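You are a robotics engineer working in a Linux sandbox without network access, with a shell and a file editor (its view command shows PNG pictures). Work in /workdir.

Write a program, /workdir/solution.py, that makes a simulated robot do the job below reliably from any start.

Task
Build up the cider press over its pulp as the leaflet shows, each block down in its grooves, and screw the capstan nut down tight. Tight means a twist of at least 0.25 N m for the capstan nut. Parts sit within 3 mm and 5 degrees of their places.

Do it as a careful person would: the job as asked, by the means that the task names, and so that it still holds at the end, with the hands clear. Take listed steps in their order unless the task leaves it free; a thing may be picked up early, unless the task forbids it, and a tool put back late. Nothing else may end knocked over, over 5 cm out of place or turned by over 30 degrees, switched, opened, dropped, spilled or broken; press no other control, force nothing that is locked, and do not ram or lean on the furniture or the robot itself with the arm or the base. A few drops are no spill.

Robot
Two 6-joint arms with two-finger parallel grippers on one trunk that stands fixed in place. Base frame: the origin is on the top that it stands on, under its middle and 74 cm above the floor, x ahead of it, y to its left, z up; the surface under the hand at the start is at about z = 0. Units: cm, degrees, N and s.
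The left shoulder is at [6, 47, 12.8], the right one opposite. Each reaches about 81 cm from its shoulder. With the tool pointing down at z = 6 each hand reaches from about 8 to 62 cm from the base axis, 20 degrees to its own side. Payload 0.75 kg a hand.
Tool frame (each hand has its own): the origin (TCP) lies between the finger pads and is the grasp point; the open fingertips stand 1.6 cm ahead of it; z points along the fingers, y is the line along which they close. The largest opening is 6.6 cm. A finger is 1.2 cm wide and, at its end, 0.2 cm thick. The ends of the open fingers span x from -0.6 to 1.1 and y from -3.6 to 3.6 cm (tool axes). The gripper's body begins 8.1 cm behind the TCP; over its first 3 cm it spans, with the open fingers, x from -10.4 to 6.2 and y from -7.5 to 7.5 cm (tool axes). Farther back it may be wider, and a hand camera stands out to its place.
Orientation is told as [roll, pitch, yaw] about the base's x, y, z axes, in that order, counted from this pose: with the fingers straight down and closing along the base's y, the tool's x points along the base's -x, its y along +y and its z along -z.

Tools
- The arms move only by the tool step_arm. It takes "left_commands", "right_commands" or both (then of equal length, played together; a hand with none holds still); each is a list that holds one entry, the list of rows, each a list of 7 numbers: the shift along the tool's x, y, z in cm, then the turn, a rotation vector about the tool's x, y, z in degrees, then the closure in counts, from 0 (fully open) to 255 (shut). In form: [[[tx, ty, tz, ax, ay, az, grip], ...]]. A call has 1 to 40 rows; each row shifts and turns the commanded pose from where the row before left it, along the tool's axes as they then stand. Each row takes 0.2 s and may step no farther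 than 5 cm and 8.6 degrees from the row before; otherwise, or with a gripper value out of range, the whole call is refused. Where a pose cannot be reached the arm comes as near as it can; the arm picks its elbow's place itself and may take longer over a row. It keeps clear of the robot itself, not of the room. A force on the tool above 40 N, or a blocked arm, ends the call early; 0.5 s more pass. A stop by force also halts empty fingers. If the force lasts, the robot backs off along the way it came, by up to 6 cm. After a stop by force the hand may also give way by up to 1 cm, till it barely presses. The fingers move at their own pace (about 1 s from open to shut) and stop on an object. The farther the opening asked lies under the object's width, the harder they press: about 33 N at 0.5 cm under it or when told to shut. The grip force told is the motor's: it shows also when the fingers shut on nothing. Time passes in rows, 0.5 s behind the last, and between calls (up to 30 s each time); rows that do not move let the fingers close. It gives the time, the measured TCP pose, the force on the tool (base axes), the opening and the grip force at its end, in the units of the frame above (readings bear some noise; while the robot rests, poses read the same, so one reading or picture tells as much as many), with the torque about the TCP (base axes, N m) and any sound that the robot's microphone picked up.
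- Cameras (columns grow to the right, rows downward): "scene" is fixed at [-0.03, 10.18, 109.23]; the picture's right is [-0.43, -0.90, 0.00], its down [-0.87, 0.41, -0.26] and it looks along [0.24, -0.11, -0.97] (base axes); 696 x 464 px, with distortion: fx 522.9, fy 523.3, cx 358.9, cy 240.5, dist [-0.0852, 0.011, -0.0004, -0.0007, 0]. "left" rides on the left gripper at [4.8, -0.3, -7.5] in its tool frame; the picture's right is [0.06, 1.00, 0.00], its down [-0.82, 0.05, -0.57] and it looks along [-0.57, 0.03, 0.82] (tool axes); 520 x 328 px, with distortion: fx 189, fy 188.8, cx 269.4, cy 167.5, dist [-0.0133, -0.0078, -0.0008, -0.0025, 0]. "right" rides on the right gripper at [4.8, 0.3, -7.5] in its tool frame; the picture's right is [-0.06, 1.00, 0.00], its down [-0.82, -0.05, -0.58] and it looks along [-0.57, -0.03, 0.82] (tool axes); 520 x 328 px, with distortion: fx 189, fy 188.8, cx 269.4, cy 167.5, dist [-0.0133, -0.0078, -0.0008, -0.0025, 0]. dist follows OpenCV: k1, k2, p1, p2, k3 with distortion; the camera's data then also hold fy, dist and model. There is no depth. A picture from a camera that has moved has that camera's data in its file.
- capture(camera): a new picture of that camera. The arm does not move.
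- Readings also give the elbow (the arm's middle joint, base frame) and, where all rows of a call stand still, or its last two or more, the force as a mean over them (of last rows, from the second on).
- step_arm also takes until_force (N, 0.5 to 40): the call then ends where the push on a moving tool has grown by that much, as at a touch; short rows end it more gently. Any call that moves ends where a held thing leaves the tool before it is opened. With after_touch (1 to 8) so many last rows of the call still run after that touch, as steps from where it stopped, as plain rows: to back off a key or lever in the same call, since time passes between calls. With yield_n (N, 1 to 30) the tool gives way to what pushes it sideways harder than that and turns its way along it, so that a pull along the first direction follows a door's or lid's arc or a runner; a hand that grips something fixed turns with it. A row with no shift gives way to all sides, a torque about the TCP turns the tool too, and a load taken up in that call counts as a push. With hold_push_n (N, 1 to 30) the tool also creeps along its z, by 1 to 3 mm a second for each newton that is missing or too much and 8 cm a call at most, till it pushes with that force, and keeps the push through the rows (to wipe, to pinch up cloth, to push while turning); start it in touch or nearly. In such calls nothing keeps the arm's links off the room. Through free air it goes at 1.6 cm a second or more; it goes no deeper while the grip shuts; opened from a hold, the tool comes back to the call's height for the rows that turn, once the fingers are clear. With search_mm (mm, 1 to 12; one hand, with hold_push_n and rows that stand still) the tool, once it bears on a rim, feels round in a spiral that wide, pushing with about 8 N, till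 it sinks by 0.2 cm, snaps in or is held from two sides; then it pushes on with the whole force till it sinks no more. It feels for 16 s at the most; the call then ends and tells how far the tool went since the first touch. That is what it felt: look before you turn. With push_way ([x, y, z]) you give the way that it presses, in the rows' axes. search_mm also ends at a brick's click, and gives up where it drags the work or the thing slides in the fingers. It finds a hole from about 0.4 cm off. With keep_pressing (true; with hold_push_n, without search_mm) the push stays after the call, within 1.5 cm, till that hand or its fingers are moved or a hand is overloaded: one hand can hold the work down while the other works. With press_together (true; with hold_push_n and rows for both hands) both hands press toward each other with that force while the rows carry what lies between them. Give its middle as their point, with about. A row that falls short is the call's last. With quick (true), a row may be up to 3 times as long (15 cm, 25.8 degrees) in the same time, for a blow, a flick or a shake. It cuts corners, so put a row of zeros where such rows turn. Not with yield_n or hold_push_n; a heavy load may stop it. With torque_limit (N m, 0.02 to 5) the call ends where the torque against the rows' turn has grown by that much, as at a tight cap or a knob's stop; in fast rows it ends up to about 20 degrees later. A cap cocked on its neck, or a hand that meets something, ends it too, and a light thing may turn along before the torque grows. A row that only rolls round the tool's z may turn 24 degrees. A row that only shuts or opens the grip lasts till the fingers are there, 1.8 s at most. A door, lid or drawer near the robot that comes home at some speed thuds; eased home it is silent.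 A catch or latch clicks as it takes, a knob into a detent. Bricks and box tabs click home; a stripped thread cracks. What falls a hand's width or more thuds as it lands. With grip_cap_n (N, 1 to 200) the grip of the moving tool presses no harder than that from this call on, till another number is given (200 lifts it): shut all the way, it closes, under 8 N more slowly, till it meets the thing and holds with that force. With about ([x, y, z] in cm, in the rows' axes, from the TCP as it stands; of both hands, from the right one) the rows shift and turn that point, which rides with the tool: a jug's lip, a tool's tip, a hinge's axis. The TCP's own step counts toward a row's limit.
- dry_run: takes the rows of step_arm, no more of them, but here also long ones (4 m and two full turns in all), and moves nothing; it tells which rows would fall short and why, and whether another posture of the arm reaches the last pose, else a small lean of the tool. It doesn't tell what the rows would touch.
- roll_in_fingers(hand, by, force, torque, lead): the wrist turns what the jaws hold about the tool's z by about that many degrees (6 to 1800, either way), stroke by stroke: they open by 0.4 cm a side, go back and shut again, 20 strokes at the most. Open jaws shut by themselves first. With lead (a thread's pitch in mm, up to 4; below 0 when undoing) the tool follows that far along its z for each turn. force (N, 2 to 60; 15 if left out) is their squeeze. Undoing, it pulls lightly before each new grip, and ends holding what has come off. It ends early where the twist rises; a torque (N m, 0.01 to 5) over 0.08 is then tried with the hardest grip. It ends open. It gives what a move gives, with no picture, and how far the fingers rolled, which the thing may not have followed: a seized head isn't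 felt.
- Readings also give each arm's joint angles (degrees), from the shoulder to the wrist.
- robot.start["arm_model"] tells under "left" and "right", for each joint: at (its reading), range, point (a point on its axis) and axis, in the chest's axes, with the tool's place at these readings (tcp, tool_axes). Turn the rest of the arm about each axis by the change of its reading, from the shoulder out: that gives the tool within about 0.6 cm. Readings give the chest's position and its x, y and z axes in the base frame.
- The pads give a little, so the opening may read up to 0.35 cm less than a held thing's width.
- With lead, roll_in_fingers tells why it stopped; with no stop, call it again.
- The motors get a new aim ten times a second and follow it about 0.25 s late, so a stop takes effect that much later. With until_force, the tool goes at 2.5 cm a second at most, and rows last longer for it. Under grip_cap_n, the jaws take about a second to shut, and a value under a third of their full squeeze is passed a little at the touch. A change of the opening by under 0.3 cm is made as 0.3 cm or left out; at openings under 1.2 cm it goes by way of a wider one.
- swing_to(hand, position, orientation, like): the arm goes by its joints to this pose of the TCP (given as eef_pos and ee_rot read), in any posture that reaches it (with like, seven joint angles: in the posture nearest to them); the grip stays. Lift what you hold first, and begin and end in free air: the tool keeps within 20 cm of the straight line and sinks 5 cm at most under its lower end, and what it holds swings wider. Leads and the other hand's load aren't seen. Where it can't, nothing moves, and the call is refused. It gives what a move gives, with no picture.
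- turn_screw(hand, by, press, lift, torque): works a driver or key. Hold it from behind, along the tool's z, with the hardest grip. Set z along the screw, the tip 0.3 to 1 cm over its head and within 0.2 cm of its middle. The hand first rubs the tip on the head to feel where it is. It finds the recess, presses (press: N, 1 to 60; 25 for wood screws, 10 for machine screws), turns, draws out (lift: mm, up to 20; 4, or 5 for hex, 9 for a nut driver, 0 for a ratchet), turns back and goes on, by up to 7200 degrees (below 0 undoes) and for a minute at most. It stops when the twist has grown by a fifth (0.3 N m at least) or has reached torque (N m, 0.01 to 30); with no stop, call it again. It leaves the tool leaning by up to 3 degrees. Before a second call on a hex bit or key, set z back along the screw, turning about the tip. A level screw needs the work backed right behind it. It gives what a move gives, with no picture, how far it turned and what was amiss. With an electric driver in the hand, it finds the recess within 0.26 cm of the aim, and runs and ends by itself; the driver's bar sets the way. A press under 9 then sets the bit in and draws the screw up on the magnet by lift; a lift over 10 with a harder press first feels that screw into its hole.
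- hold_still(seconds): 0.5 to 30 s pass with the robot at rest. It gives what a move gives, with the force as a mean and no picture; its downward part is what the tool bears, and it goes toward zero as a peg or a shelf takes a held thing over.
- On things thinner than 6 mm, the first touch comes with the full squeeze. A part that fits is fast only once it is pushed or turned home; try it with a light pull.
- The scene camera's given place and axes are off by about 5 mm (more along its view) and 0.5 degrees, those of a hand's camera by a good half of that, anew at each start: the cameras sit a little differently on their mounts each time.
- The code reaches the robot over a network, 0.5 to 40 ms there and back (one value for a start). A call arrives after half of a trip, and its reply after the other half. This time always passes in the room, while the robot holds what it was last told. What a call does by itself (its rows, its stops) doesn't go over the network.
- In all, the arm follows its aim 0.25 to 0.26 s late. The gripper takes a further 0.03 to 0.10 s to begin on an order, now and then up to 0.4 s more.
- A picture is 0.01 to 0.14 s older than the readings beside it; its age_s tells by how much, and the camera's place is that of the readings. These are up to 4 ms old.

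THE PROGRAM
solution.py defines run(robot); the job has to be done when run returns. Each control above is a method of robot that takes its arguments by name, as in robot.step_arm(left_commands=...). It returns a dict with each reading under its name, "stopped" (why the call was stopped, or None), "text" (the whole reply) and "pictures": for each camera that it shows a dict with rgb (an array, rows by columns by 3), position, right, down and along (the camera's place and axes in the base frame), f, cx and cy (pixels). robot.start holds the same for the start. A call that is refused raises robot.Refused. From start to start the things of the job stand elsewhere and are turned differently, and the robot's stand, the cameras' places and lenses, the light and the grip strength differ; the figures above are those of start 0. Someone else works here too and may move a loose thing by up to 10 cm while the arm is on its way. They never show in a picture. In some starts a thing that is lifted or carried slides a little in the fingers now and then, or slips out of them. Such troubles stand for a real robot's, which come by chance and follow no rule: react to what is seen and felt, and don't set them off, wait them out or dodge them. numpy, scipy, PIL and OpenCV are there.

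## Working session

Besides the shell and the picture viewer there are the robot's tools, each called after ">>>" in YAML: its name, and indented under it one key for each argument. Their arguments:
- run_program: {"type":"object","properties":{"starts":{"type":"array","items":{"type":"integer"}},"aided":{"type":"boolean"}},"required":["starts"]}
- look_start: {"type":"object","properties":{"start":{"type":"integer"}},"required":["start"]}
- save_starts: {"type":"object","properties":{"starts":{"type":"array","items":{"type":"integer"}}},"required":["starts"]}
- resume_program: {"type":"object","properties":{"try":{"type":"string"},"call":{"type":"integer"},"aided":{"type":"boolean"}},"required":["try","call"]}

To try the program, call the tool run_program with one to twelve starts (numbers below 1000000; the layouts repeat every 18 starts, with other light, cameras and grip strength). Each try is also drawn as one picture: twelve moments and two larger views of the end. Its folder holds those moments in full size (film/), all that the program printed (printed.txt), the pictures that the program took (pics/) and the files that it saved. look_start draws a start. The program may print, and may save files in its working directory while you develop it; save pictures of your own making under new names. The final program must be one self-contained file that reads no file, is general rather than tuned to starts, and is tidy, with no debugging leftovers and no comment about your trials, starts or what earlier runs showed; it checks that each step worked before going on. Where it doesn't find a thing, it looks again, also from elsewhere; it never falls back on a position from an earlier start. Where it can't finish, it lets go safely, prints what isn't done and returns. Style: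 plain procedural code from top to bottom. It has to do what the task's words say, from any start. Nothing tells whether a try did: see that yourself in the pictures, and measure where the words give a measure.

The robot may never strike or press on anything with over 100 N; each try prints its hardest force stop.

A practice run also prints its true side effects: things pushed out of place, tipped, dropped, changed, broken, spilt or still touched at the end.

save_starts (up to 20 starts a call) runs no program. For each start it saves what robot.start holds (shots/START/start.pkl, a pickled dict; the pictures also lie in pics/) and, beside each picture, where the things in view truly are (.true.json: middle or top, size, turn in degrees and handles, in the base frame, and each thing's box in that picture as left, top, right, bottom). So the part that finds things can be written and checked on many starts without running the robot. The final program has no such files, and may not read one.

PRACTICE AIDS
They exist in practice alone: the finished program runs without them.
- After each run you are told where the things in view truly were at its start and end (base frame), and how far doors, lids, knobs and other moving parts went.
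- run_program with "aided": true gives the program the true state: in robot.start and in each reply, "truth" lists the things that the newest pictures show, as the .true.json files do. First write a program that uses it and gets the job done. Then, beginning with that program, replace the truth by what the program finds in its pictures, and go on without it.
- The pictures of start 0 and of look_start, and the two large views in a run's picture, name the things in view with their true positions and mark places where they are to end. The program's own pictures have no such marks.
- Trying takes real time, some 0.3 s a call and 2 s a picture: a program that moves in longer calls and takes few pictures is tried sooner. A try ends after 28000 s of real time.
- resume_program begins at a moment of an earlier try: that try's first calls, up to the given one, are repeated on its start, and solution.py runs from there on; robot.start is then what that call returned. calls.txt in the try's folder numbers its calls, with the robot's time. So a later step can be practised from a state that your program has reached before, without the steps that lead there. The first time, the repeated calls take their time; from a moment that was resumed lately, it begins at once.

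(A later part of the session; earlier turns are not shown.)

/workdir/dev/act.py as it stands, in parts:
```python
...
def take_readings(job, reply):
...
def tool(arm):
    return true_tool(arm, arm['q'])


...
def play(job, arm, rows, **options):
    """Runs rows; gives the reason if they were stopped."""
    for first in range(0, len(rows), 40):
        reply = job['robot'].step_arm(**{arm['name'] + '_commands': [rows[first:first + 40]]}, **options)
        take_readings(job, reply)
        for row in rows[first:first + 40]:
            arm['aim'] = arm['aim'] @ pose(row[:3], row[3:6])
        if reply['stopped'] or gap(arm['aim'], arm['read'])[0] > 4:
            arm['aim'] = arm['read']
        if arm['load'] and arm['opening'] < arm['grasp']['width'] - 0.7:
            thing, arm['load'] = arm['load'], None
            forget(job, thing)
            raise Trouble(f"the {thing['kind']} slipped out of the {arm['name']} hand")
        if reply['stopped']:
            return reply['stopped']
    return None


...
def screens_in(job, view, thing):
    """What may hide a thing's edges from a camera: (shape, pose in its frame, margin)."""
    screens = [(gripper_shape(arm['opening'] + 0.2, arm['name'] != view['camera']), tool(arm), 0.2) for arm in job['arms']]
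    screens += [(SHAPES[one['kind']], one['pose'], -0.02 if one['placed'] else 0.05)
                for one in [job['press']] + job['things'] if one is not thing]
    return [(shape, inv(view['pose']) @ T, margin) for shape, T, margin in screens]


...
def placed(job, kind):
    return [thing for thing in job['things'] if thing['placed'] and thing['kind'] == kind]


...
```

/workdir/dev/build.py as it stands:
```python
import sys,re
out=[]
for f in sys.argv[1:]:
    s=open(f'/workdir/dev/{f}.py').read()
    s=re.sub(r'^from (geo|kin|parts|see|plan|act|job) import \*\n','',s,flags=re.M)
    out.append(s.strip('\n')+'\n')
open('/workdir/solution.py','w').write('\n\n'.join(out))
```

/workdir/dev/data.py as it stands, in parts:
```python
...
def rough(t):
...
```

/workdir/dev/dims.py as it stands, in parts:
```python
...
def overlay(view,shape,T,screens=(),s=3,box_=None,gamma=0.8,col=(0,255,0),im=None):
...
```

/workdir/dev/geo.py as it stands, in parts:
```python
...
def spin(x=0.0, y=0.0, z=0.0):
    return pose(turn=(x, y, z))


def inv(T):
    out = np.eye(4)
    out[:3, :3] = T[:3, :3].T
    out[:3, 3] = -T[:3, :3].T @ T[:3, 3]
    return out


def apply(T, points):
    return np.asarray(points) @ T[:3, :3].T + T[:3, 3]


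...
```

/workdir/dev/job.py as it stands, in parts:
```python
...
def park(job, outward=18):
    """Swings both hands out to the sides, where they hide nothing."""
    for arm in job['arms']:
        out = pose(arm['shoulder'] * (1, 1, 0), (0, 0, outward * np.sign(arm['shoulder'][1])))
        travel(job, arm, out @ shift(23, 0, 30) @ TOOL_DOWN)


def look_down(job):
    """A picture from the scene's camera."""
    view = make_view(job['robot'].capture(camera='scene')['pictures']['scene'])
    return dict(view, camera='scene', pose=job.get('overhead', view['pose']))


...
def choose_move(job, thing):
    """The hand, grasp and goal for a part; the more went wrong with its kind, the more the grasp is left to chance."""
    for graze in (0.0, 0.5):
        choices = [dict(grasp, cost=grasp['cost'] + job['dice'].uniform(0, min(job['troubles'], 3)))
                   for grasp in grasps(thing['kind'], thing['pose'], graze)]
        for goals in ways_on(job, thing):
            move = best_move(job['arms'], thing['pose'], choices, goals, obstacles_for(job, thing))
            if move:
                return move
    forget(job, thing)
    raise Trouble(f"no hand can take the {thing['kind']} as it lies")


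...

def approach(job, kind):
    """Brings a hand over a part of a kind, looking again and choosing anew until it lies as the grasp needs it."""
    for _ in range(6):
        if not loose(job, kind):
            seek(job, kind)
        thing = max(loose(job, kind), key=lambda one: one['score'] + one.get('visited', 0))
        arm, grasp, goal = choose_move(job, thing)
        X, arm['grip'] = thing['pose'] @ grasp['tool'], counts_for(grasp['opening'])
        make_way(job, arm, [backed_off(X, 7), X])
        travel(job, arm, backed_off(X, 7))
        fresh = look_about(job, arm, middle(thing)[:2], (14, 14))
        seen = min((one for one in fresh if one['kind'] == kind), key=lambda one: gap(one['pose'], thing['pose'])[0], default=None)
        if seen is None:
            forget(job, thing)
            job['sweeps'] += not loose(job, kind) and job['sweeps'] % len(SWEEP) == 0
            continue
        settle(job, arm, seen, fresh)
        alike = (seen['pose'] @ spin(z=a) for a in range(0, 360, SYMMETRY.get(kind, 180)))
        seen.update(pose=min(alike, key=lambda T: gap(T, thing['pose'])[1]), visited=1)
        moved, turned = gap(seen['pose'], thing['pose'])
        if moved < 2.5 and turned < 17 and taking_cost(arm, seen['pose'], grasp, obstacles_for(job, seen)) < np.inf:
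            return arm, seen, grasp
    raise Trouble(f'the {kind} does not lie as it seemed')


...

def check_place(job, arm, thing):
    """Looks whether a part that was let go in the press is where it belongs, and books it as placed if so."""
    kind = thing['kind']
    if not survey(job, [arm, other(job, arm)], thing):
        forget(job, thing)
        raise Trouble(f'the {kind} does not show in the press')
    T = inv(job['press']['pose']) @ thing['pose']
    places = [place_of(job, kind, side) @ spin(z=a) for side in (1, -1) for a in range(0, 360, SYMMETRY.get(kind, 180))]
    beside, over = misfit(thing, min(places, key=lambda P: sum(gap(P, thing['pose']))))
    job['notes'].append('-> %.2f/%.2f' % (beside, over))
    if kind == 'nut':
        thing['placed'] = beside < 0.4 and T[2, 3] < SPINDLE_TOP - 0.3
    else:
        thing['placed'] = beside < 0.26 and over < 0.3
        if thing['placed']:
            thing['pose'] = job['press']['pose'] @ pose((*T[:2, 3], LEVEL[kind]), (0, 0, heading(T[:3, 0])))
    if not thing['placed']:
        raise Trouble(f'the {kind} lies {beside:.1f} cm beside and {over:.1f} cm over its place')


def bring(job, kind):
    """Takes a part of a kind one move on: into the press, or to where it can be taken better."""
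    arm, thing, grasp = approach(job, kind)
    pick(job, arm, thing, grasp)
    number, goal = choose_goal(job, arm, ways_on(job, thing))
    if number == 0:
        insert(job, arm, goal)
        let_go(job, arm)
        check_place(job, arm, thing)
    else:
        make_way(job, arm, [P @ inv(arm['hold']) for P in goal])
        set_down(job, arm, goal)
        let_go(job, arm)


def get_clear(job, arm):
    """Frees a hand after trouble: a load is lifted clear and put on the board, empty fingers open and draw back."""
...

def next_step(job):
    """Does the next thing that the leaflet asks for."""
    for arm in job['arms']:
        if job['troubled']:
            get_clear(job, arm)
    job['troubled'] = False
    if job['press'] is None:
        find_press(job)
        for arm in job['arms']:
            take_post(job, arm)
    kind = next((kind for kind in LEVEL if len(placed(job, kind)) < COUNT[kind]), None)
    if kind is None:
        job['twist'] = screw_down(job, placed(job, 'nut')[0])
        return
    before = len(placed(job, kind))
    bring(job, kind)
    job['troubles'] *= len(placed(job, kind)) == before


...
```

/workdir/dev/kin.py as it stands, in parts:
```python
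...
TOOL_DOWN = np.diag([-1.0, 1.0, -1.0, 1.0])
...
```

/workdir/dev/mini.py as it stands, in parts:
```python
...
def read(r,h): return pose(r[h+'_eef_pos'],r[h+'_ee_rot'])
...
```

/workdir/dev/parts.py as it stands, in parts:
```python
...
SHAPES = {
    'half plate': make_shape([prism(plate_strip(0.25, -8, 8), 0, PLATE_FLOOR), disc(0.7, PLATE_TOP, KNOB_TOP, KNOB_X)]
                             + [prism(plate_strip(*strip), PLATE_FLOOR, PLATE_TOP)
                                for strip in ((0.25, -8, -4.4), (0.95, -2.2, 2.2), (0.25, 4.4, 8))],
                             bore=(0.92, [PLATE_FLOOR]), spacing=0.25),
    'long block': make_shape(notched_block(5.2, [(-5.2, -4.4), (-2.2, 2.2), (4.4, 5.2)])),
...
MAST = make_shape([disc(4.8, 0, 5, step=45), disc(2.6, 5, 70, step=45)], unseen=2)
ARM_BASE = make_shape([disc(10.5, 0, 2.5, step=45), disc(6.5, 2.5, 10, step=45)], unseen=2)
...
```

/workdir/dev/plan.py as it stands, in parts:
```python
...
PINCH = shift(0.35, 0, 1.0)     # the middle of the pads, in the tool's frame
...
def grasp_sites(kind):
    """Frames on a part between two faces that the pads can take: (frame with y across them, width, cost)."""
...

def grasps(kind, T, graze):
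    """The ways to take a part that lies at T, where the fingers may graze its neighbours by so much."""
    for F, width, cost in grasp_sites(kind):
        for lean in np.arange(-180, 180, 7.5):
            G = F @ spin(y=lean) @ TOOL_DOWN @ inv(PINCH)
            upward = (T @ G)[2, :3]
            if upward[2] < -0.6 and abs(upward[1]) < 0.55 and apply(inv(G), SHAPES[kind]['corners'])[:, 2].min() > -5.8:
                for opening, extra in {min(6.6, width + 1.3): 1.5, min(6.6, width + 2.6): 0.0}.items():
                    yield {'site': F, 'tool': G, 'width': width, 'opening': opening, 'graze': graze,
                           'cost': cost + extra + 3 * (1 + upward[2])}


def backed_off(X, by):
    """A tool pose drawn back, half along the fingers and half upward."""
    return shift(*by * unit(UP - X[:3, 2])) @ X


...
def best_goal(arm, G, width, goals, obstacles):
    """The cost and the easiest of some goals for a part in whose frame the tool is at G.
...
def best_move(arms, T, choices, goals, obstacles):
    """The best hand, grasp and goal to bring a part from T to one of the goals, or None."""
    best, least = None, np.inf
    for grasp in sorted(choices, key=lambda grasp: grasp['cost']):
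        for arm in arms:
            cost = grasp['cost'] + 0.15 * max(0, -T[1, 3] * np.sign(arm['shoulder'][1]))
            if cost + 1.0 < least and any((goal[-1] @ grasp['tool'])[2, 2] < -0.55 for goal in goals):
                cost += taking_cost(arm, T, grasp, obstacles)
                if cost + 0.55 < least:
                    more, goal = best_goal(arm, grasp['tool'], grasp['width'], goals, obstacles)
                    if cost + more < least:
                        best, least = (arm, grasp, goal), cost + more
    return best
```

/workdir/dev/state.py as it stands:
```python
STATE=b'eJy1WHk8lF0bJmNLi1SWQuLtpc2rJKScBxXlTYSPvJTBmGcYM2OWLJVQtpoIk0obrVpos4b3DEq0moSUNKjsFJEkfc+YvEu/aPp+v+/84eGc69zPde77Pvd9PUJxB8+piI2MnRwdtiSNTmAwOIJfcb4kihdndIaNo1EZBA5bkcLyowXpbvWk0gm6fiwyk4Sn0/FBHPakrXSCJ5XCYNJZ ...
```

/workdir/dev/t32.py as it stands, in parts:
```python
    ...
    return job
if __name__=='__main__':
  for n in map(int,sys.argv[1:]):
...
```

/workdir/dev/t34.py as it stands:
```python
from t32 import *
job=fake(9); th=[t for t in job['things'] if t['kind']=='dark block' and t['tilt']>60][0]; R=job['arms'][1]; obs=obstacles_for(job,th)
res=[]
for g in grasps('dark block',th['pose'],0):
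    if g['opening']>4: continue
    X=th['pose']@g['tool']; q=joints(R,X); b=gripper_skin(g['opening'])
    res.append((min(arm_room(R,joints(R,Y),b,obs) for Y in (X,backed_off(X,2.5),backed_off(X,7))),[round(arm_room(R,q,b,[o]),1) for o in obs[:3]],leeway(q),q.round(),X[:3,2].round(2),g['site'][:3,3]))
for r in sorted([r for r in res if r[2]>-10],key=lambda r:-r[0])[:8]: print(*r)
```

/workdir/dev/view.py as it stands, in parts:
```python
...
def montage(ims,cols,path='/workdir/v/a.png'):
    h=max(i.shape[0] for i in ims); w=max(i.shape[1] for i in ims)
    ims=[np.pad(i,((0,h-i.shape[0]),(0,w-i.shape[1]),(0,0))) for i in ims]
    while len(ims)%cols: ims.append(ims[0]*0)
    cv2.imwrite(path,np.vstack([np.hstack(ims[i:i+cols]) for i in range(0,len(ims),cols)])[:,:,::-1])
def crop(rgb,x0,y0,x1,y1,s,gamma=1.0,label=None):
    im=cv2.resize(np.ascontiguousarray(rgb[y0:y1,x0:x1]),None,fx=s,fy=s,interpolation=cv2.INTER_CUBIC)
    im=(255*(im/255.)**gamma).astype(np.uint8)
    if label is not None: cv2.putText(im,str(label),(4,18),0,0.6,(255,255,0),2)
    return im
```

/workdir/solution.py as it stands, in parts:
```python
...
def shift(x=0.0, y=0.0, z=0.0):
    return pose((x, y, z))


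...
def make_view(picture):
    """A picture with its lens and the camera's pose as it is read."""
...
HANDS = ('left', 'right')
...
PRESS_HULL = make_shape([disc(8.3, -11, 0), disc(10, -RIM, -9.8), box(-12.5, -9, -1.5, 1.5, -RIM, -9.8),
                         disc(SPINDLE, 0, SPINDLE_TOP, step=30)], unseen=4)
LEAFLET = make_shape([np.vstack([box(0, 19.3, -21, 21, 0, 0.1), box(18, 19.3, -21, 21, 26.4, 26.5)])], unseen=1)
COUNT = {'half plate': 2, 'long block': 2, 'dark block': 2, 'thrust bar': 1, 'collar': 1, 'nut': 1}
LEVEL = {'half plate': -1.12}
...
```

```bash
cd /workdir/dev; export OPENBLAS_NUM_THREADS=1
python3 - <<'E'
s=open('plan.py').read()
old=s[s.index("def grasps(kind, T, graze):"):s.index("def backed_off")]
new='''def grasps(kind, T, graze, skews):
    """The ways to take a part that lies at T: the tool's pose in the part's frame, before and after the fingers shut.

    The fingers may graze the part's neighbours by so much, and may come askew and roll the part as they shut.
    """
    for F, width, cost in grasp_sites(kind):
        for lean, skew in ((lean, skew) for lean in np.arange(-180, 180, 7.5) for skew in skews):
            G, held = (F @ spin(x=a) @ spin(y=lean) @ TOOL_DOWN @ inv(PINCH) for a in (skew, 0))
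            upward = (T @ G)[2, :3]
            if upward[2] < -0.6 and abs(upward[1]) < 0.55 and apply(inv(G), SHAPES[kind]['corners'])[:, 2].min() > -5.8:
                for opening, extra in {min(6.6, width + 1.3): 1.5, min(6.6, width + 2.6): 0.0}.items():
                    yield {'site': F, 'tool': G, 'held': held, 'width': width, 'opening': opening, 'graze': graze,
                           'cost': cost + extra + 0.1 * abs(skew) + 3 * (1 + upward[2])}


'''
s=s.replace(old,new)
s=s.replace("any((goal[-1] @ grasp['tool'])[2, 2]","any((goal[-1] @ grasp['held'])[2, 2]").replace("best_goal(arm, grasp['tool'], grasp['width']","best_goal(arm, grasp['held'], grasp['width']")
open('plan.py','w').write(s)
s=open('job.py').read()
s=s.replace("    for graze in (0.0, 0.5):\n","    for licence in ((0.0, [0]), (0.5, [0]), (0.7, [-16, 16])):\n").replace("grasps(thing['kind'], thing['pose'], graze)]","grasps(thing['kind'], thing['pose'], *licence)]")
open('job.py','w').write(s)
E
sed -i "s/grasps('dark block',th\['pose'\],0)/grasps('dark block',th['pose'],0,[-16,16])/" t34.py; python3 t34.py; time python3 t32.py 9
```

```text
0.29798189767708977 [np.float64(0.3), np.float64(0.5), np.float64(0.3)] 15.87184725589772 [ 44.  60.  42. -17.  72. -43.] [ 0.28 -0.12 -0.95] [2.4 0.8 1.3]
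0.2812790000531917 [np.float64(0.3), np.float64(0.6), np.float64(0.3)] 21.604335363985747 [ 42.  54.  52. -11.  61. 133.] [ 0.28  0.01 -0.96] [2.4 0.8 1.3]
0.2781928132148427 [np.float64(0.3), np.float64(0.6), np.float64(0.3)] 20.590661506364 [ 42.  55.  50. -11.  62. -46.] [ 0.28  0.01 -0.96] [2.4 0.8 1.3]
0.27147623856460756 [np.float64(0.3), np.float64(0.5), np.float64(0.3)] 17.196692314207496 [ 44.  59.  44. -17.  71. 137.] [ 0.28 -0.12 -0.95] [2.4 0.8 1.3]
0.2619305151828539 [np.float64(0.3), np.float64(0.6), np.float64(0.4)] 18.741863448404345 [ 43.  57.  47. -11.  64. -46.] [ 0.28  0.01 -0.96] [3.6 0.8 1.3]
0.2524149241793077 [np.float64(0.3), np.float64(0.5), np.float64(0.4)] 15.036003791706712 [ 45.  61.  40. -17.  73. 137.] [ 0.28 -0.12 -0.95] [3.6 0.8 1.3]
0.2403345250665335 [np.float64(0.3), np.float64(0.5), np.float64(0.2)] 24.932085167608548 [ 39.  51.  59.  -4.  53. 127.] [ 0.27  0.14 -0.95] [2.4 0.8 1.3]
0.2339735541528964 [np.float64(0.2), np.float64(0.5), np.float64(0.3)] 22.613983872901564 [ 41.  53.  54.  -5.  55. -51.] [ 0.27  0.14 -0.95] [3.6 0.8 1.3]
9 9 hL15/15:2s hL30/30:3s lR*37/52n:7s lR52/37:4s lR37/37:14s dR7/7:9s dR*40/52nG:34s dR37/52:1s tL30/30:2s cR30/30:5s nR22/22:0s
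real	1m30.046s
user	1m29.661s
sys	0m0.365s
```

```bash
cd /workdir; df -h . | tail -1; du -sh runs shots; ls runs | tail -30 | tr '\n' ' '; ls runs/015_start0 ; ls runs/015_start0/pics | head -12; ls -la runs/015_start0/log.pkl; head -12 runs/015_start0/calls.txt; cat dev/data.py dev/view.py dev/dims.py dev/x5.py; free -g
```

```text
/dev/vda        252G  2.4G   79G   3% /
925M	runs
53M	shots
006_start21 006_start23 006_start24 006_start26 006_start27 006_start28 007_start19 007_start22 007_start31 008_start0 008_start16 009_start0 009_start1 009_start4 010_start0 010_start4 011_start0 012_start0 012_start13 012_start4 013_start4 014_start4 015_start0 015_start13 015_start15 015_start4 016_start0 017_start0 018_start0 019_start0 calls.txt
film
film.png
log.pkl
pics
printed.txt
solution.py
000_left.json
000_left.png
000_right.json
000_right.png
000_scene.json
000_scene.png
004_right.json
004_right.png
007_left.json
007_left.png
011_right.json
011_right.png
-rw-r--r-- 1 agent agent 61671260 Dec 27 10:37 runs/015_start0/log.pkl
1 2.0 s step_arm
2 6.8 s step_arm
3 6.8 s capture
4 13.8 s step_arm
5 13.9 s capture
6 25.9 s step_arm
7 28.7 s step_arm
8 28.8 s capture
9 30.6 s capture
10 33.1 s step_arm
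11 33.2 s capture
12 35.1 s step_arm
import os; os.environ['OPENBLAS_NUM_THREADS']='1'
import sys; sys.path.insert(0,'/workdir/dev')
from dims import overlay; from view import *; from kin import *; from parts import *
import json,glob,time
np.set_printoptions(linewidth=200,suppress=True,precision=2)
KIND={'brass collar':'collar','capstan nut':'nut','basket press':'press','cider press board':'board'}
def things(t): return t['things'] if isinstance(t,dict) else t
def rough(t):
    k=KIND.get(t['name'],t['name']); c=t['centre']
    if 'yaw' not in t: return k,[]
    Y=pose(c,[0,0,t['yaw']])
    if k=='half plate': return k,[Y@spin(z=90)@shift(-3.65,0,-1.75)]
    if k=='press': return k,[pose([c[0]+1.2,c[1],14.8])]
    if k=='board': return k,[pose([c[0],c[1],1.1])]
    if k not in SHAPES: return k,[]
    hz=SHAPES[k]['corners'][:,2].max()/2
    if t['tilt']>60: return k,[Y@spin(x=s)@shift(z=-hz) for s in (90,-90)]
    return k,[Y@shift(z=-hz)]
RUNS=['006_start%d'%s for s in (21,23,24,26,27,28)]
import pickle,cv2,numpy as np,sys
def load(run): return pickle.load(open(f'/workdir/runs/{run}/log.pkl','rb'))
def montage(ims,cols,path='/workdir/v/a.png'):
    h=max(i.shape[0] for i in ims); w=max(i.shape[1] for i in ims)
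    ims=[np.pad(i,((0,h-i.shape[0]),(0,w-i.shape[1]),(0,0))) for i in ims]
    while len(ims)%cols: ims.append(ims[0]*0)
    cv2.imwrite(path,np.vstack([np.hstack(ims[i:i+cols]) for i in range(0,len(ims),cols)])[:,:,::-1])
def crop(rgb,x0,y0,x1,y1,s,gamma=1.0,label=None):
    im=cv2.resize(np.ascontiguousarray(rgb[y0:y1,x0:x1]),None,fx=s,fy=s,interpolation=cv2.INTER_CUBIC)
    im=(255*(im/255.)**gamma).astype(np.uint8)
    if label is not None: cv2.putText(im,str(label),(4,18),0,0.6,(255,255,0),2)
    return im
from geo import *
def long_(d):
    L,W,H=5.2,1.0,2.6; f=H-d['dep']
    return make_shape([box(-L,L,-W,W,0,f),box(-L,-d['b'],-W,W,f,H),box(-d['a'],d['a'],-W,W,f,H),box(d['b'],L,-W,W,f,H)])
def dark_(d):
    L,W,H=4.8,1.0,2.6; f=H-d['dep']
    return make_shape([box(-L,L,-W,W,0,f),box(-L,-d['a'],-W,W,f,H),box(d['a'],L,-W,W,f,H)])
def bar_(d): return make_shape([box(-4.6,4.6,-1.4,1.4,0,d['h'])],bore=(d['r'],[d['h']]))
def collar_(d): return make_shape([disc(1.6,0,d['h'],step=10)],bore=(d['r'],[d['h']]))
def nut_(d):
    return make_shape([disc(d['R'],0,d['h']),box(-2.9,2.9,-d['w'],d['w'],d['z0'],d['z1']),box(-d['w'],d['w'],-2.9,2.9,d['z0'],d['z1'])],bore=(d['r'],[d['h']]),spacing=0.15)
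def strip(R,x0,y0,y1):
    y1=min(y1,np.sqrt(R*R-x0*x0)); y0=max(y0,-np.sqrt(R*R-x0*x0))
    return np.vstack([arc(R,np.degrees(np.arcsin(y0/R)),np.degrees(np.arcsin(y1/R)),4),[[x0,y0],[x0,y1]]])
def plate_(d):
    R=7.05;t=d['t'];u=t+d['dep']
    return make_shape([prism(strip(R,d['x0'],-9,9),0,t),prism(strip(R,d['x0'],-9,-d['b']),t,u),prism(strip(R,d['x0'],d['b'],9),t,u),prism(strip(R,d['x1'],-d['a'],d['a']),t,u),disc(d['kr'],u,3.5,x=d['kx'])],bore=(d['r'],[t]),spacing=0.25)
def press_(d):
    # origin: axis at stave top
    S=[apply(spin(z=15*k+d['ph']),box(d['ri'],d['ro'],-d['w'],d['w'],-8,0)) for k in range(24)]
    S+=[np.vstack([disc(d['rs'],d['pulp'],d['top']-0.3),disc(d['rs']-0.2,d['top']-0.3,d['top'])])]
    S+=[box(-d['ft'],d['ft'],d['fi'],d['ri'],d['pulp'],d['fz']),box(-d['ft'],d['ft'],-d['ri'],-d['fi'],d['pulp'],d['fz'])]
    S+=[disc(d['hr'],d['h0'],d['h1'],step=6),disc(d['ri']+0.05,-8,d['pulp'],step=7.5),disc(9.8,d['tray']-1,d['tray'],step=6)]
    return make_shape(S,spacing=0.3)
def overlay(view,shape,T,screens=(),s=3,box_=None,gamma=0.8,col=(0,255,0),im=None):
    pts,px,n=seen_edges(view,shape,T,screens)
    if box_ is None:
        lo=np.maximum(px.min(0)-12,0).astype(int) if len(px) else np.array([0,0]); hi=(px.max(0)+12).astype(int) if len(px) else np.array([520,328]); box_=(*lo,*hi)
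    x0,y0,x1,y1=box_
    if im is None:
        im=cv2.resize(view['rgb'][y0:y1,x0:x1],None,fx=s,fy=s,interpolation=cv2.INTER_CUBIC).clip(0,255)
        im=(255*(im/255)**gamma).astype(np.uint8)
    for p in px: cv2.circle(im,tuple(((p-(x0,y0)+0.5)*s*16-8).astype(int)),14,col,-1,cv2.LINE_AA,4)
    return im
def nut(robot,job,tag):
    T=tlist(robot.capture(camera='left')['truth']); a=job['arms'][1]
    t=[t for t in T if 'nut' in t['name']][0]
    print(tag,t['centre'],t['yaw'],[x['centre'][2] for x in T if 'bar' in x['name']]); return t
def run(robot):
    robot=Spy(robot); job=resumed_job(robot)
    try:
        L,R=job['arms']; th=[t for t in job['things'] if t['kind']=='nut'][0]
        R['grip']=counts_for(KEY_OPENING); R['sag']=-.45*SHOULDER
        for stroke in range(12):
            set_key(job,R,th); n=robot.n; z=th['pose'][2,3]
            stop=roll(job,R,th,162-R['q'][5],8,torque_limit=0.15)
            nut(robot,job,'%d z%.2f lean%.0f key%s q%.0f tw%.2f %s'%(n,z,angle(-tool(R)[:3,2],UP),(tool(R)@KEY)[:3,3].round(1),R['q'][5],R['twist'],(stop or '')[:150]))
            if stop: break
            roll(job,R,th,-6,8); heave(job,R,KEY_LIFT+(key_pose(job,R,th)[0]-tool(R)@KEY)[2,3])
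        for i in range(30):
            if R['q'][5]>165 or R['twist']>1.5: break
            stop=roll(job,R,th,3,3); r=robot.hold_still(seconds=.5); take_readings(job,r)
            nut(robot,job,' q%.1f lag%.1f tw%.2f %s %s'%(R['q'][5],joints_for(R,R['aim'])[5]-R['q'][5],R['twist'],(stop or '')[:50],LOG[-2]['reply'].get('sound','')))
    except Exception: print(traceback.format_exc()[-400:])
    robot.hold_still(seconds=0.5)
    pickle.dump(LOG,open('log.pkl','wb'))
               total        used        free      shared  buff/cache   available
Mem:               3           0           3           0           0           3
Swap:              0           0           0
```

```bash
cd /workdir/dev; export OPENBLAS_NUM_THREADS=1
cat >> job.py <<'E'


def leave(job):
    """Empties both hands and swings them clear, after a last look at the press."""
    for _ in range(4):
        try:
            for arm in job['arms']:
                get_clear(job, arm)
            return park(job)
        except (Trouble, job['robot'].Refused) as trouble:
            print(f'While leaving, {trouble}.')


def run(robot):
    job = new_job(robot)
    for _ in range(60):
        try:
            next_step(job)
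        except (Trouble, robot.Refused) as trouble:
            print(f'Trying again, since {trouble}.')
            job['troubled'], job['troubles'] = True, job['troubles'] + 1
        if job['twist'] or job['troubles'] > 8:
            break
    leave(job)
    missing = [kind for kind in LEVEL for _ in range(COUNT[kind] - len(placed(job, kind)))]
    if job['twist']:
        print(f"The press is built up and the nut is tight ({job['twist']:.2f} N m).")
    else:
        print('Not done:', ', '.join([f'a {kind} is not in its place' for kind in missing] + ['the nut is not tight']) + '.')
E
cp harness.py old/harness1.py
cat > harness.py <<'E'
import pickle, time, traceback
def tlist(t): return [] if t is None else t['things'] if isinstance(t,dict) else t
def snapshot(job):
    s={k:v for k,v in job.items() if k not in('robot','arms','fixtures','notes')}
    s['fixtures']=[T for _,T in job['fixtures']]
    s['arms']=[{k:(v if k!='load' else (None if v is None else ([t is v for t in job['things']]+[True]).index(True))) for k,v in a.items()} for a in job['arms']]
    return s
def restore(s,robot=None):
    job=dict(s,robot=robot,notes=[]); job['things']=[dict(t) for t in s['things']]; job['arms']=[dict(a) for a in s['arms']]
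    job['fixtures']=list(zip([SHAPES['board'],PRESS_HULL,LEAFLET,MAST,ARM_BASE,ARM_BASE][-len(s['fixtures']):],s['fixtures']))
    for a in job['arms']: a['load']=None if a['load'] is None else job['things'][a['load']]
    return job
def bare(r):
    r=dict(r); r['pictures']={c:{k:v for k,v in p.items() if k!='rgb'} for c,p in (r.get('pictures') or {}).items()}; r['text']=r.get('text','')[-300:] if r.get('stopped') else ''; return r
class Spy:
    def __init__(s,robot):
        s.r=robot; s.start=robot.start; s.Refused=robot.Refused; s.n=0; s.job=None; s.t=0; s.f=open('log.pkl','wb'); s.said=[]
        pickle.dump(dict(n=0,call='start',args={},stack=[],reply=bare(robot.start),job=None,said=[],cpu=0),s.f)
    def __getattr__(s,name):
        def call(**k):
            r=getattr(s.r,name)(**k); s.n+=1; s.t=r.get('t',s.t)
            st=[f.name for f in traceback.extract_stack()[:-1]]; st=st[len(st)-st[::-1].index('run'):] if 'run' in st else st
            if s.job: s.said+=s.job['notes']; s.job['notes'].clear()
            pickle.dump(dict(n=s.n,call=name,args=k,stack=st,reply=bare(r),job=snapshot(s.job) if s.job else None,said=s.said,cpu=time.process_time()),s.f); s.said=[]; s.f.flush()
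            return r
        return call
_run,_new_job,_print=run,new_job,print
def new_job(robot):
    if 'STATE' in globals():
        import base64,zlib
        robot.job=restore(pickle.loads(zlib.decompress(base64.b64decode(STATE))),robot); take_readings(robot.job,robot.start)
    else: robot.job=_new_job(robot)
    return robot.job
def print(*a):
    t=' '.join(map(str,a)); SPY.said.append('!! '+t); _print(SPY.n,t.replace('Trying again, since ','')[:90])
def run(robot):
    global SPY
    SPY=Spy(robot)
    try: _run(SPY)
    except Exception: SPY.said.append(traceback.format_exc()); _print(SPY.n,traceback.format_exc()[-300:])
    SPY.hold_still(seconds=0.5); _print('calls',SPY.n,'cpu',round(time.process_time()))
E
cat > rl.py <<'E'
from data import *
from job import *
import act,job as jobmod,os
src=open('/workdir/dev/harness.py').read(); exec(src[:src.index('def bare')])
def rough_pose(t):
    k,W=rough(t); return k,(W[0] if W else None)
def load(run):
    d=sorted(glob.glob(f'/workdir/runs/{run}'.replace(':','_start')))[-1]; L=[]
    with open(d+'/log.pkl','rb') as f:
        try:
            while True: L.append(pickle.load(f))
        except Exception: pass
    files=sorted([p for p in glob.glob(d+'/pics/*.png') if not os.path.basename(p).startswith('000')],key=lambda p:int(os.path.basename(p).split('_')[0]))
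    caps=[e for e in L if e['call']=='capture']
    for e,p in zip(caps[::-1],files[::-1]) if len(files)>len(caps) else zip(caps,files): e['file']=p
    L[0]['dir']=d
    return L
def reply_of(e):
    r=dict(e['reply']); c=e['args']['camera']; assert e['file'].endswith(c+'.png')
    r['pictures']={c:dict(r['pictures'][c],rgb=cv2.imread(e['file'])[:,:,::-1].copy())}; return r
getjob=restore
def getview(e,job):
    cam=e['args']['camera']; v=make_view(reply_of(e)['pictures'][cam]); arm=None; v['camera']=cam
    if cam!='scene':
        arm=job['arms'][HANDS.index(cam)]; arm['mount']=inv(arm['read'])@v['read']@arm.get('skew',np.eye(4)); v['pose']=tool(arm)@arm['mount']
    else: v['pose']=job.get('overhead',v['read'])
    return v,arm
def draw(job,v,s=2,box_=None,gamma=0.8,press=True):
    h,w=v['rgb'].shape[:2]; b=box_ or (0,0,w,h); im=None
    im=overlay(v,SHAPES['press'],inv(v['pose'])@(job['press']['pose'] if press else shift(z=900)),screens_in(job,v,job['press']),s=s,box_=b,gamma=gamma,col=(0,255,255))
    for t in job['things']: im=overlay(v,SHAPES[t['kind']],inv(v['pose'])@t['pose'],screens_in(job,v,t),s=s,box_=b,im=im,col=(0,255,0))
    return im
def after(L,n):
    """the job as it stood after the pictures up to n were worked in"""
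    return getjob(next(e for e in L[n+1:] if e['call']!='capture')['job'])
def show(L,ns,s=1.5,box_=None,cols=2,marks=True,gamma=.8):
    ims=[]
    for n in ns:
        j=after(L,n); v,_=getview(L[n],j); h,w=v['rgb'].shape[:2]
        im=draw(j,v,s,box_,gamma) if marks else crop(v['rgb'].astype(np.uint8),*(box_ or (0,0,w,h)),s,gamma)
        cv2.putText(im,str(n),(4,18),0,0.6,(255,255,0),2); ims.append(im)
    montage(ims,cols)
def calls(L,a=0,b=9999):
    for e in L[1:]:
        if a<=e['n']<=b:
            r=e['reply']; x=''
            for t in e['said']: print('   ',t)
            if e['call']=='step_arm':
                h=[k for k in e['args'] if 'commands' in k][0].split('_')[0]
                x=f"{h[0]}{len(e['args'][h+'_commands'][0])} p{r[h+'_eef_pos']} F{np.round(r[h+'_contact_force']).astype(int)} op{r[h+'_opening']} {r['stopped'] or ''}"
            elif e['call']=='capture': x=e['args']['camera']
            print(e['n'],r.get('t',''),'/'.join([f for f in e['stack'] if f not in('next_step','bring','play','drive','call','<listcomp>')][:3]),x)
def story(L):
    """one line for each step"""
    out,last='',None
    for e in L[1:]:
        st=[f for f in e['stack'] if f not in('next_step','bring','<listcomp>')]; top=st[0] if st else ''
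        for t in e['said']: out+=('\n'+t+'\n' if len(t)>20 else ' '+t)
        if top!=last:
            if top=='approach' : out+='\n'
            j=e['job']; extra=''
            if top in('insert','set_down'): extra=''.join('(%s %s)'%(a['name'][0].upper(),j['things'][a['load']]['kind']) for a in j['arms'] if a['load'] is not None)
            if top not in('let_go','check_place'): out+=' %s%s@%d'%(top[:8],extra,e['n'])
            last=top
    print(out.replace('\n\n','\n'))
class Replay:
    def __init__(s,entries): s.e=list(entries)
    def capture(s,camera):
        e=s.e.pop(0); assert e['args']['camera']==camera; return reply_of(e)
if __name__=='__main__':
    for r in sys.argv[1:]:
        for d in sorted(glob.glob(f'/workdir/runs/{r}*')): print('==',os.path.basename(d)); story(load(os.path.basename(d)))
E
cat > mkstate.py <<'E'
# usage: mkstate.py run n  -> state.py holds the job as it was just before call n+1
from rl import *
import base64,zlib
L=load(sys.argv[1]); n=int(sys.argv[2]); s=L[n+1]['job']
open('state.py','w').write('STATE=%r\n'%base64.b64encode(zlib.compress(pickle.dumps(s))))
E
python3 build.py geo kin parts see plan act job harness; cd ..; python3 -c "import solution"; python3 -m pyflakes solution.py 2>&1 | head
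```

```text
python3.13: No module named pyflakes
```

>>> run_program:
  starts: [0,1,4,13]
  aided: true

```text
start 0: the program ran to its end; ended at 877 s after 353 calls; force stops 0; side effects: none; picture: runs/020_start0/film.png
truly, at the start (base frame, cm): half plate middle [23.6, 19.9, 2.9], turned -9.0 degrees; half plate middle [40.9, 21.9, 2.9], turned 91.0 degrees; long block middle [22.0, -29.1, 2.4], turned -52.0 degrees; long block middle [48.1, -30.9, 2.4], turned 178.0 degrees; dark block middle [15.9, -15.8, 1.3], turned -87.0 degrees; dark block middle [47.3, -15.8, 2.4], turned -57.0 degrees; thrust bar middle [31.0, 35.0, 2.7], turned 0.0 degrees; brass collar middle [38.0, -30.5, 2.4], turned -90.0 degrees; capstan nut middle [27.2, -38.9, 2.3], turned 70.0 degrees; basket press middle [32.8, 0.5, 11.9], turned -90.0 degrees; cider press board middle [34.0, 0.5, 1.3], turned -90.0 degrees; cider press leaflet middle [62.9, 3.4, 13.3], turned -88.0 degrees
truly, at the end (base frame, cm): half plate middle [30.4, 0.5, 15.4], turned 90.0 degrees; half plate middle [37.7, 0.6, 15.4], turned -90.0 degrees; long block middle [34.3, -2.7, 16.3], turned -179.0 degrees; long block middle [34.0, 3.9, 16.3], turned 1.0 degrees; dark block middle [30.9, 0.4, 18.3], turned 92.0 degrees; dark block middle [37.5, 0.6, 18.3], turned -88.0 degrees; thrust bar middle [33.9, 0.5, 19.7], turned 2.0 degrees; brass collar middle [34.0, 0.5, 20.6], turned -170.0 degrees; capstan nut middle [34.0, 0.5, 22.1], turned 39.0 degrees; yellow t-shirt middle [42.8, 60.9, 3.3], its own corners (two of the hem, then the upper outer ends) [[41.3, 56.5, 0.1], [40.9, 62.0, 0.1], [40.9, 70.8, 0.1], [48.0, 56.4, 0.1]], the middle of its top edge [43.0, 63.9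, 5.7], 19% lying open
352 The press is built up and the nut is tight (0.65 N m).
calls 353 cpu 369

start 1: the program ran to its end; ended at 924 s after 388 calls; force stops 0; side effects: none; picture: runs/020_start1/film.png
truly, at the start (base frame, cm): half plate middle [22.3, 19.5, 2.9], turned -117.0 degrees; half plate middle [39.2, 22.0, 2.9], turned -90.0 degrees; long block middle [26.5, -15.5, 2.4], turned 0.0 degrees; long block middle [45.6, -24.8, 2.4], turned 109.0 degrees; dark block middle [25.9, -30.3, 2.4], turned 89.0 degrees; dark block middle [40.0, -15.5, 2.4], turned 0.0 degrees; thrust bar middle [31.0, 35.0, 2.7], turned 0.0 degrees; brass collar middle [38.0, -30.5, 2.4], turned -90.0 degrees; capstan nut middle [20.2, -33.1, 2.3], turned -94.0 degrees; basket press middle [32.8, 0.5, 11.9], turned -90.0 degrees; cider press board middle [34.0, 0.5, 1.3], turned -90.0 degrees; cider press leaflet middle [62.9, 10.4, 13.3], turned -91.0 degrees
truly, at the end (base frame, cm): half plate middle [30.5, 0.6, 15.4], turned 90.0 degrees; half plate middle [37.8, 0.6, 15.4], turned -90.0 degrees; long block middle [34.1, 4.0, 16.3], turned 0.0 degrees; long block middle [34.2, -2.6, 16.3], turned 0.0 degrees; dark block middle [30.9, 0.5, 18.3], turned -89.0 degrees; dark block middle [37.5, 0.6, 18.3], turned -89.0 degrees; thrust bar middle [34.0, 0.5, 19.7], turned -179.0 degrees; brass collar middle [34.0, 0.5, 20.6], turned 132.0 degrees; capstan nut middle [34.0, 0.5, 22.1], turned -9.0 degrees; basket press middle [32.8, 0.5, 11.9], turned -90.0 degrees; cider press board middle [34.0, 0.5, 1.3], turned -90.0 degrees; cider press leaflet middle [62.9, 10.4, 13.3], turned -91.0 degrees
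387 While leaving, the left arm cannot reach there.
387 While leaving, the left arm cannot reach there.
387 While leaving, the left arm cannot reach there.
387 While leaving, the left arm cannot reach there.
387 The press is built up and the nut is tight (0.67 N m).
calls 388 cpu 378

start 4: the program ran to its end; ended at 914 s after 371 calls; force stops 0; side effects: none; picture: runs/020_start4/film.png
truly, at the start (base frame, cm): half plate middle [18.9, 22.5, 2.9], turned 8.0 degrees; half plate middle [39.2, 22.0, 2.9], turned -90.0 degrees; long block middle [25.2, -20.9, 2.4], turned 148.0 degrees; long block middle [43.0, -28.0, 2.4], turned -84.0 degrees; dark block middle [25.3, -27.2, 2.4], turned -6.0 degrees; dark block middle [43.4, -13.4, 2.4], turned -24.0 degrees; thrust bar middle [31.0, 35.0, 2.7], turned 0.0 degrees; brass collar middle [38.0, -30.5, 2.4], turned -90.0 degrees; capstan nut middle [26.4, -36.9, 2.3], turned -156.0 degrees; basket press middle [32.8, 0.5, 11.9], turned -90.0 degrees; cider press board middle [34.0, 0.5, 1.3], turned -90.0 degrees; cider press leaflet middle [63.2, -2.0, 13.3], turned -97.0 degrees
truly, at the end (base frame, cm): half plate middle [30.4, 0.6, 15.4], turned 90.0 degrees; half plate middle [37.7, 0.6, 15.4], turned -90.0 degrees; long block middle [34.1, -2.6, 16.3], turned -180.0 degrees; long block middle [34.1, 3.9, 16.3], turned 0.0 degrees; dark block middle [30.9, 0.6, 18.3], turned 91.0 degrees; dark block middle [37.5, 0.5, 18.3], turned -89.0 degrees; thrust bar middle [34.0, 0.5, 19.7], turned 180.0 degrees; brass collar middle [34.0, 0.6, 20.6], turned -166.0 degrees; capstan nut middle [34.0, 0.5, 22.1], turned -96.0 degrees; basket press middle [32.8, 0.5, 11.9], turned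 -90.0 degrees; cider press board middle [34.0, 0.5, 1.3], turned -90.0 degrees; cider press leaflet middle [63.2, -2.0, 13.3], turned -97.0 degrees
370 While leaving, the left arm cannot reach there.
370 While leaving, the left arm cannot reach there.
370 While leaving, the left arm cannot reach there.
370 While leaving, the left arm cannot reach there.
370 The press is built up and the nut is tight (0.69 N m).
calls 371 cpu 393

start 13: the program ran to its end; ended at 501 s after 200 calls; force stops 0; side effects: none; picture: runs/020_start13/film.png
truly, at the start (base frame, cm): half plate middle [20.5, 23.9, 2.9], turned -164.0 degrees; half plate middle [39.7, 20.5, 2.9], turned -135.0 degrees; long block middle [26.8, -13.6, 2.4], turned 0.0 degrees; long block middle [43.8, -28.7, 2.4], turned -105.0 degrees; dark block middle [26.5, -22.0, 2.4], turned 0.0 degrees; dark block middle [40.0, -15.5, 2.4], turned 0.0 degrees; thrust bar middle [31.0, 35.0, 2.7], turned 0.0 degrees; brass collar middle [38.0, -30.5, 2.4], turned -90.0 degrees; capstan nut middle [19.6, -29.7, 2.3], turned -7.0 degrees; basket press middle [32.8, 0.5, 11.9], turned -90.0 degrees; cider press board middle [34.0, 0.5, 1.3], turned -90.0 degrees; cider press leaflet middle [64.2, -2.5, 13.3], turned -88.0 degrees
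truly, at the end (base frame, cm): half plate middle [30.3, 0.4, 15.5], turned 90.0 degrees; half plate middle [37.7, 0.5, 15.5], turned -90.0 degrees; long block middle [34.1, 3.8, 16.3], turned 1.0 degrees; long block middle [34.3, -2.8, 16.3], turned 0.0 degrees; dark block middle [30.9, 0.5, 18.3], turned 91.0 degrees; dark block middle [37.5, 0.7, 18.3], turned -89.0 degrees; thrust bar middle [31.0, 35.0, 2.7], turned 0.0 degrees; brass collar middle [38.0, -30.5, 2.4], turned -90.0 degrees; capstan nut middle [19.6, -29.7, 2.3], turned -7.0 degrees; basket press middle [32.8, 0.5, 11.9], turned -90.0 degrees; cider press board middle [34.0, 0.5, 1.3], turned -90.0 degrees; cider press leaflet middle [64.2, -2.5, 13.3], turned -88.0 degrees
103 the right arm finds no free way.
199 the dark block lies 0.3 cm beside and 0.0 cm over its place.
199 the right arm cannot reach there.
199 the right arm cannot reach there.
199 the right arm cannot reach there.
199 the right arm cannot reach there.
199 the right arm cannot reach there.
199 the right arm cannot reach there.
199 the right arm cannot reach there.
199 the right arm cannot reach there.
199 While leaving, the right arm cannot reach there.
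199 While leaving, the right arm cannot reach there.
199 While leaving, the right arm cannot reach there.
199 While leaving, the right arm cannot reach there.
199 Not done: a dark block is not in its place, a thrust bar is not in its place, a collar is 
calls 200 cpu 282
```

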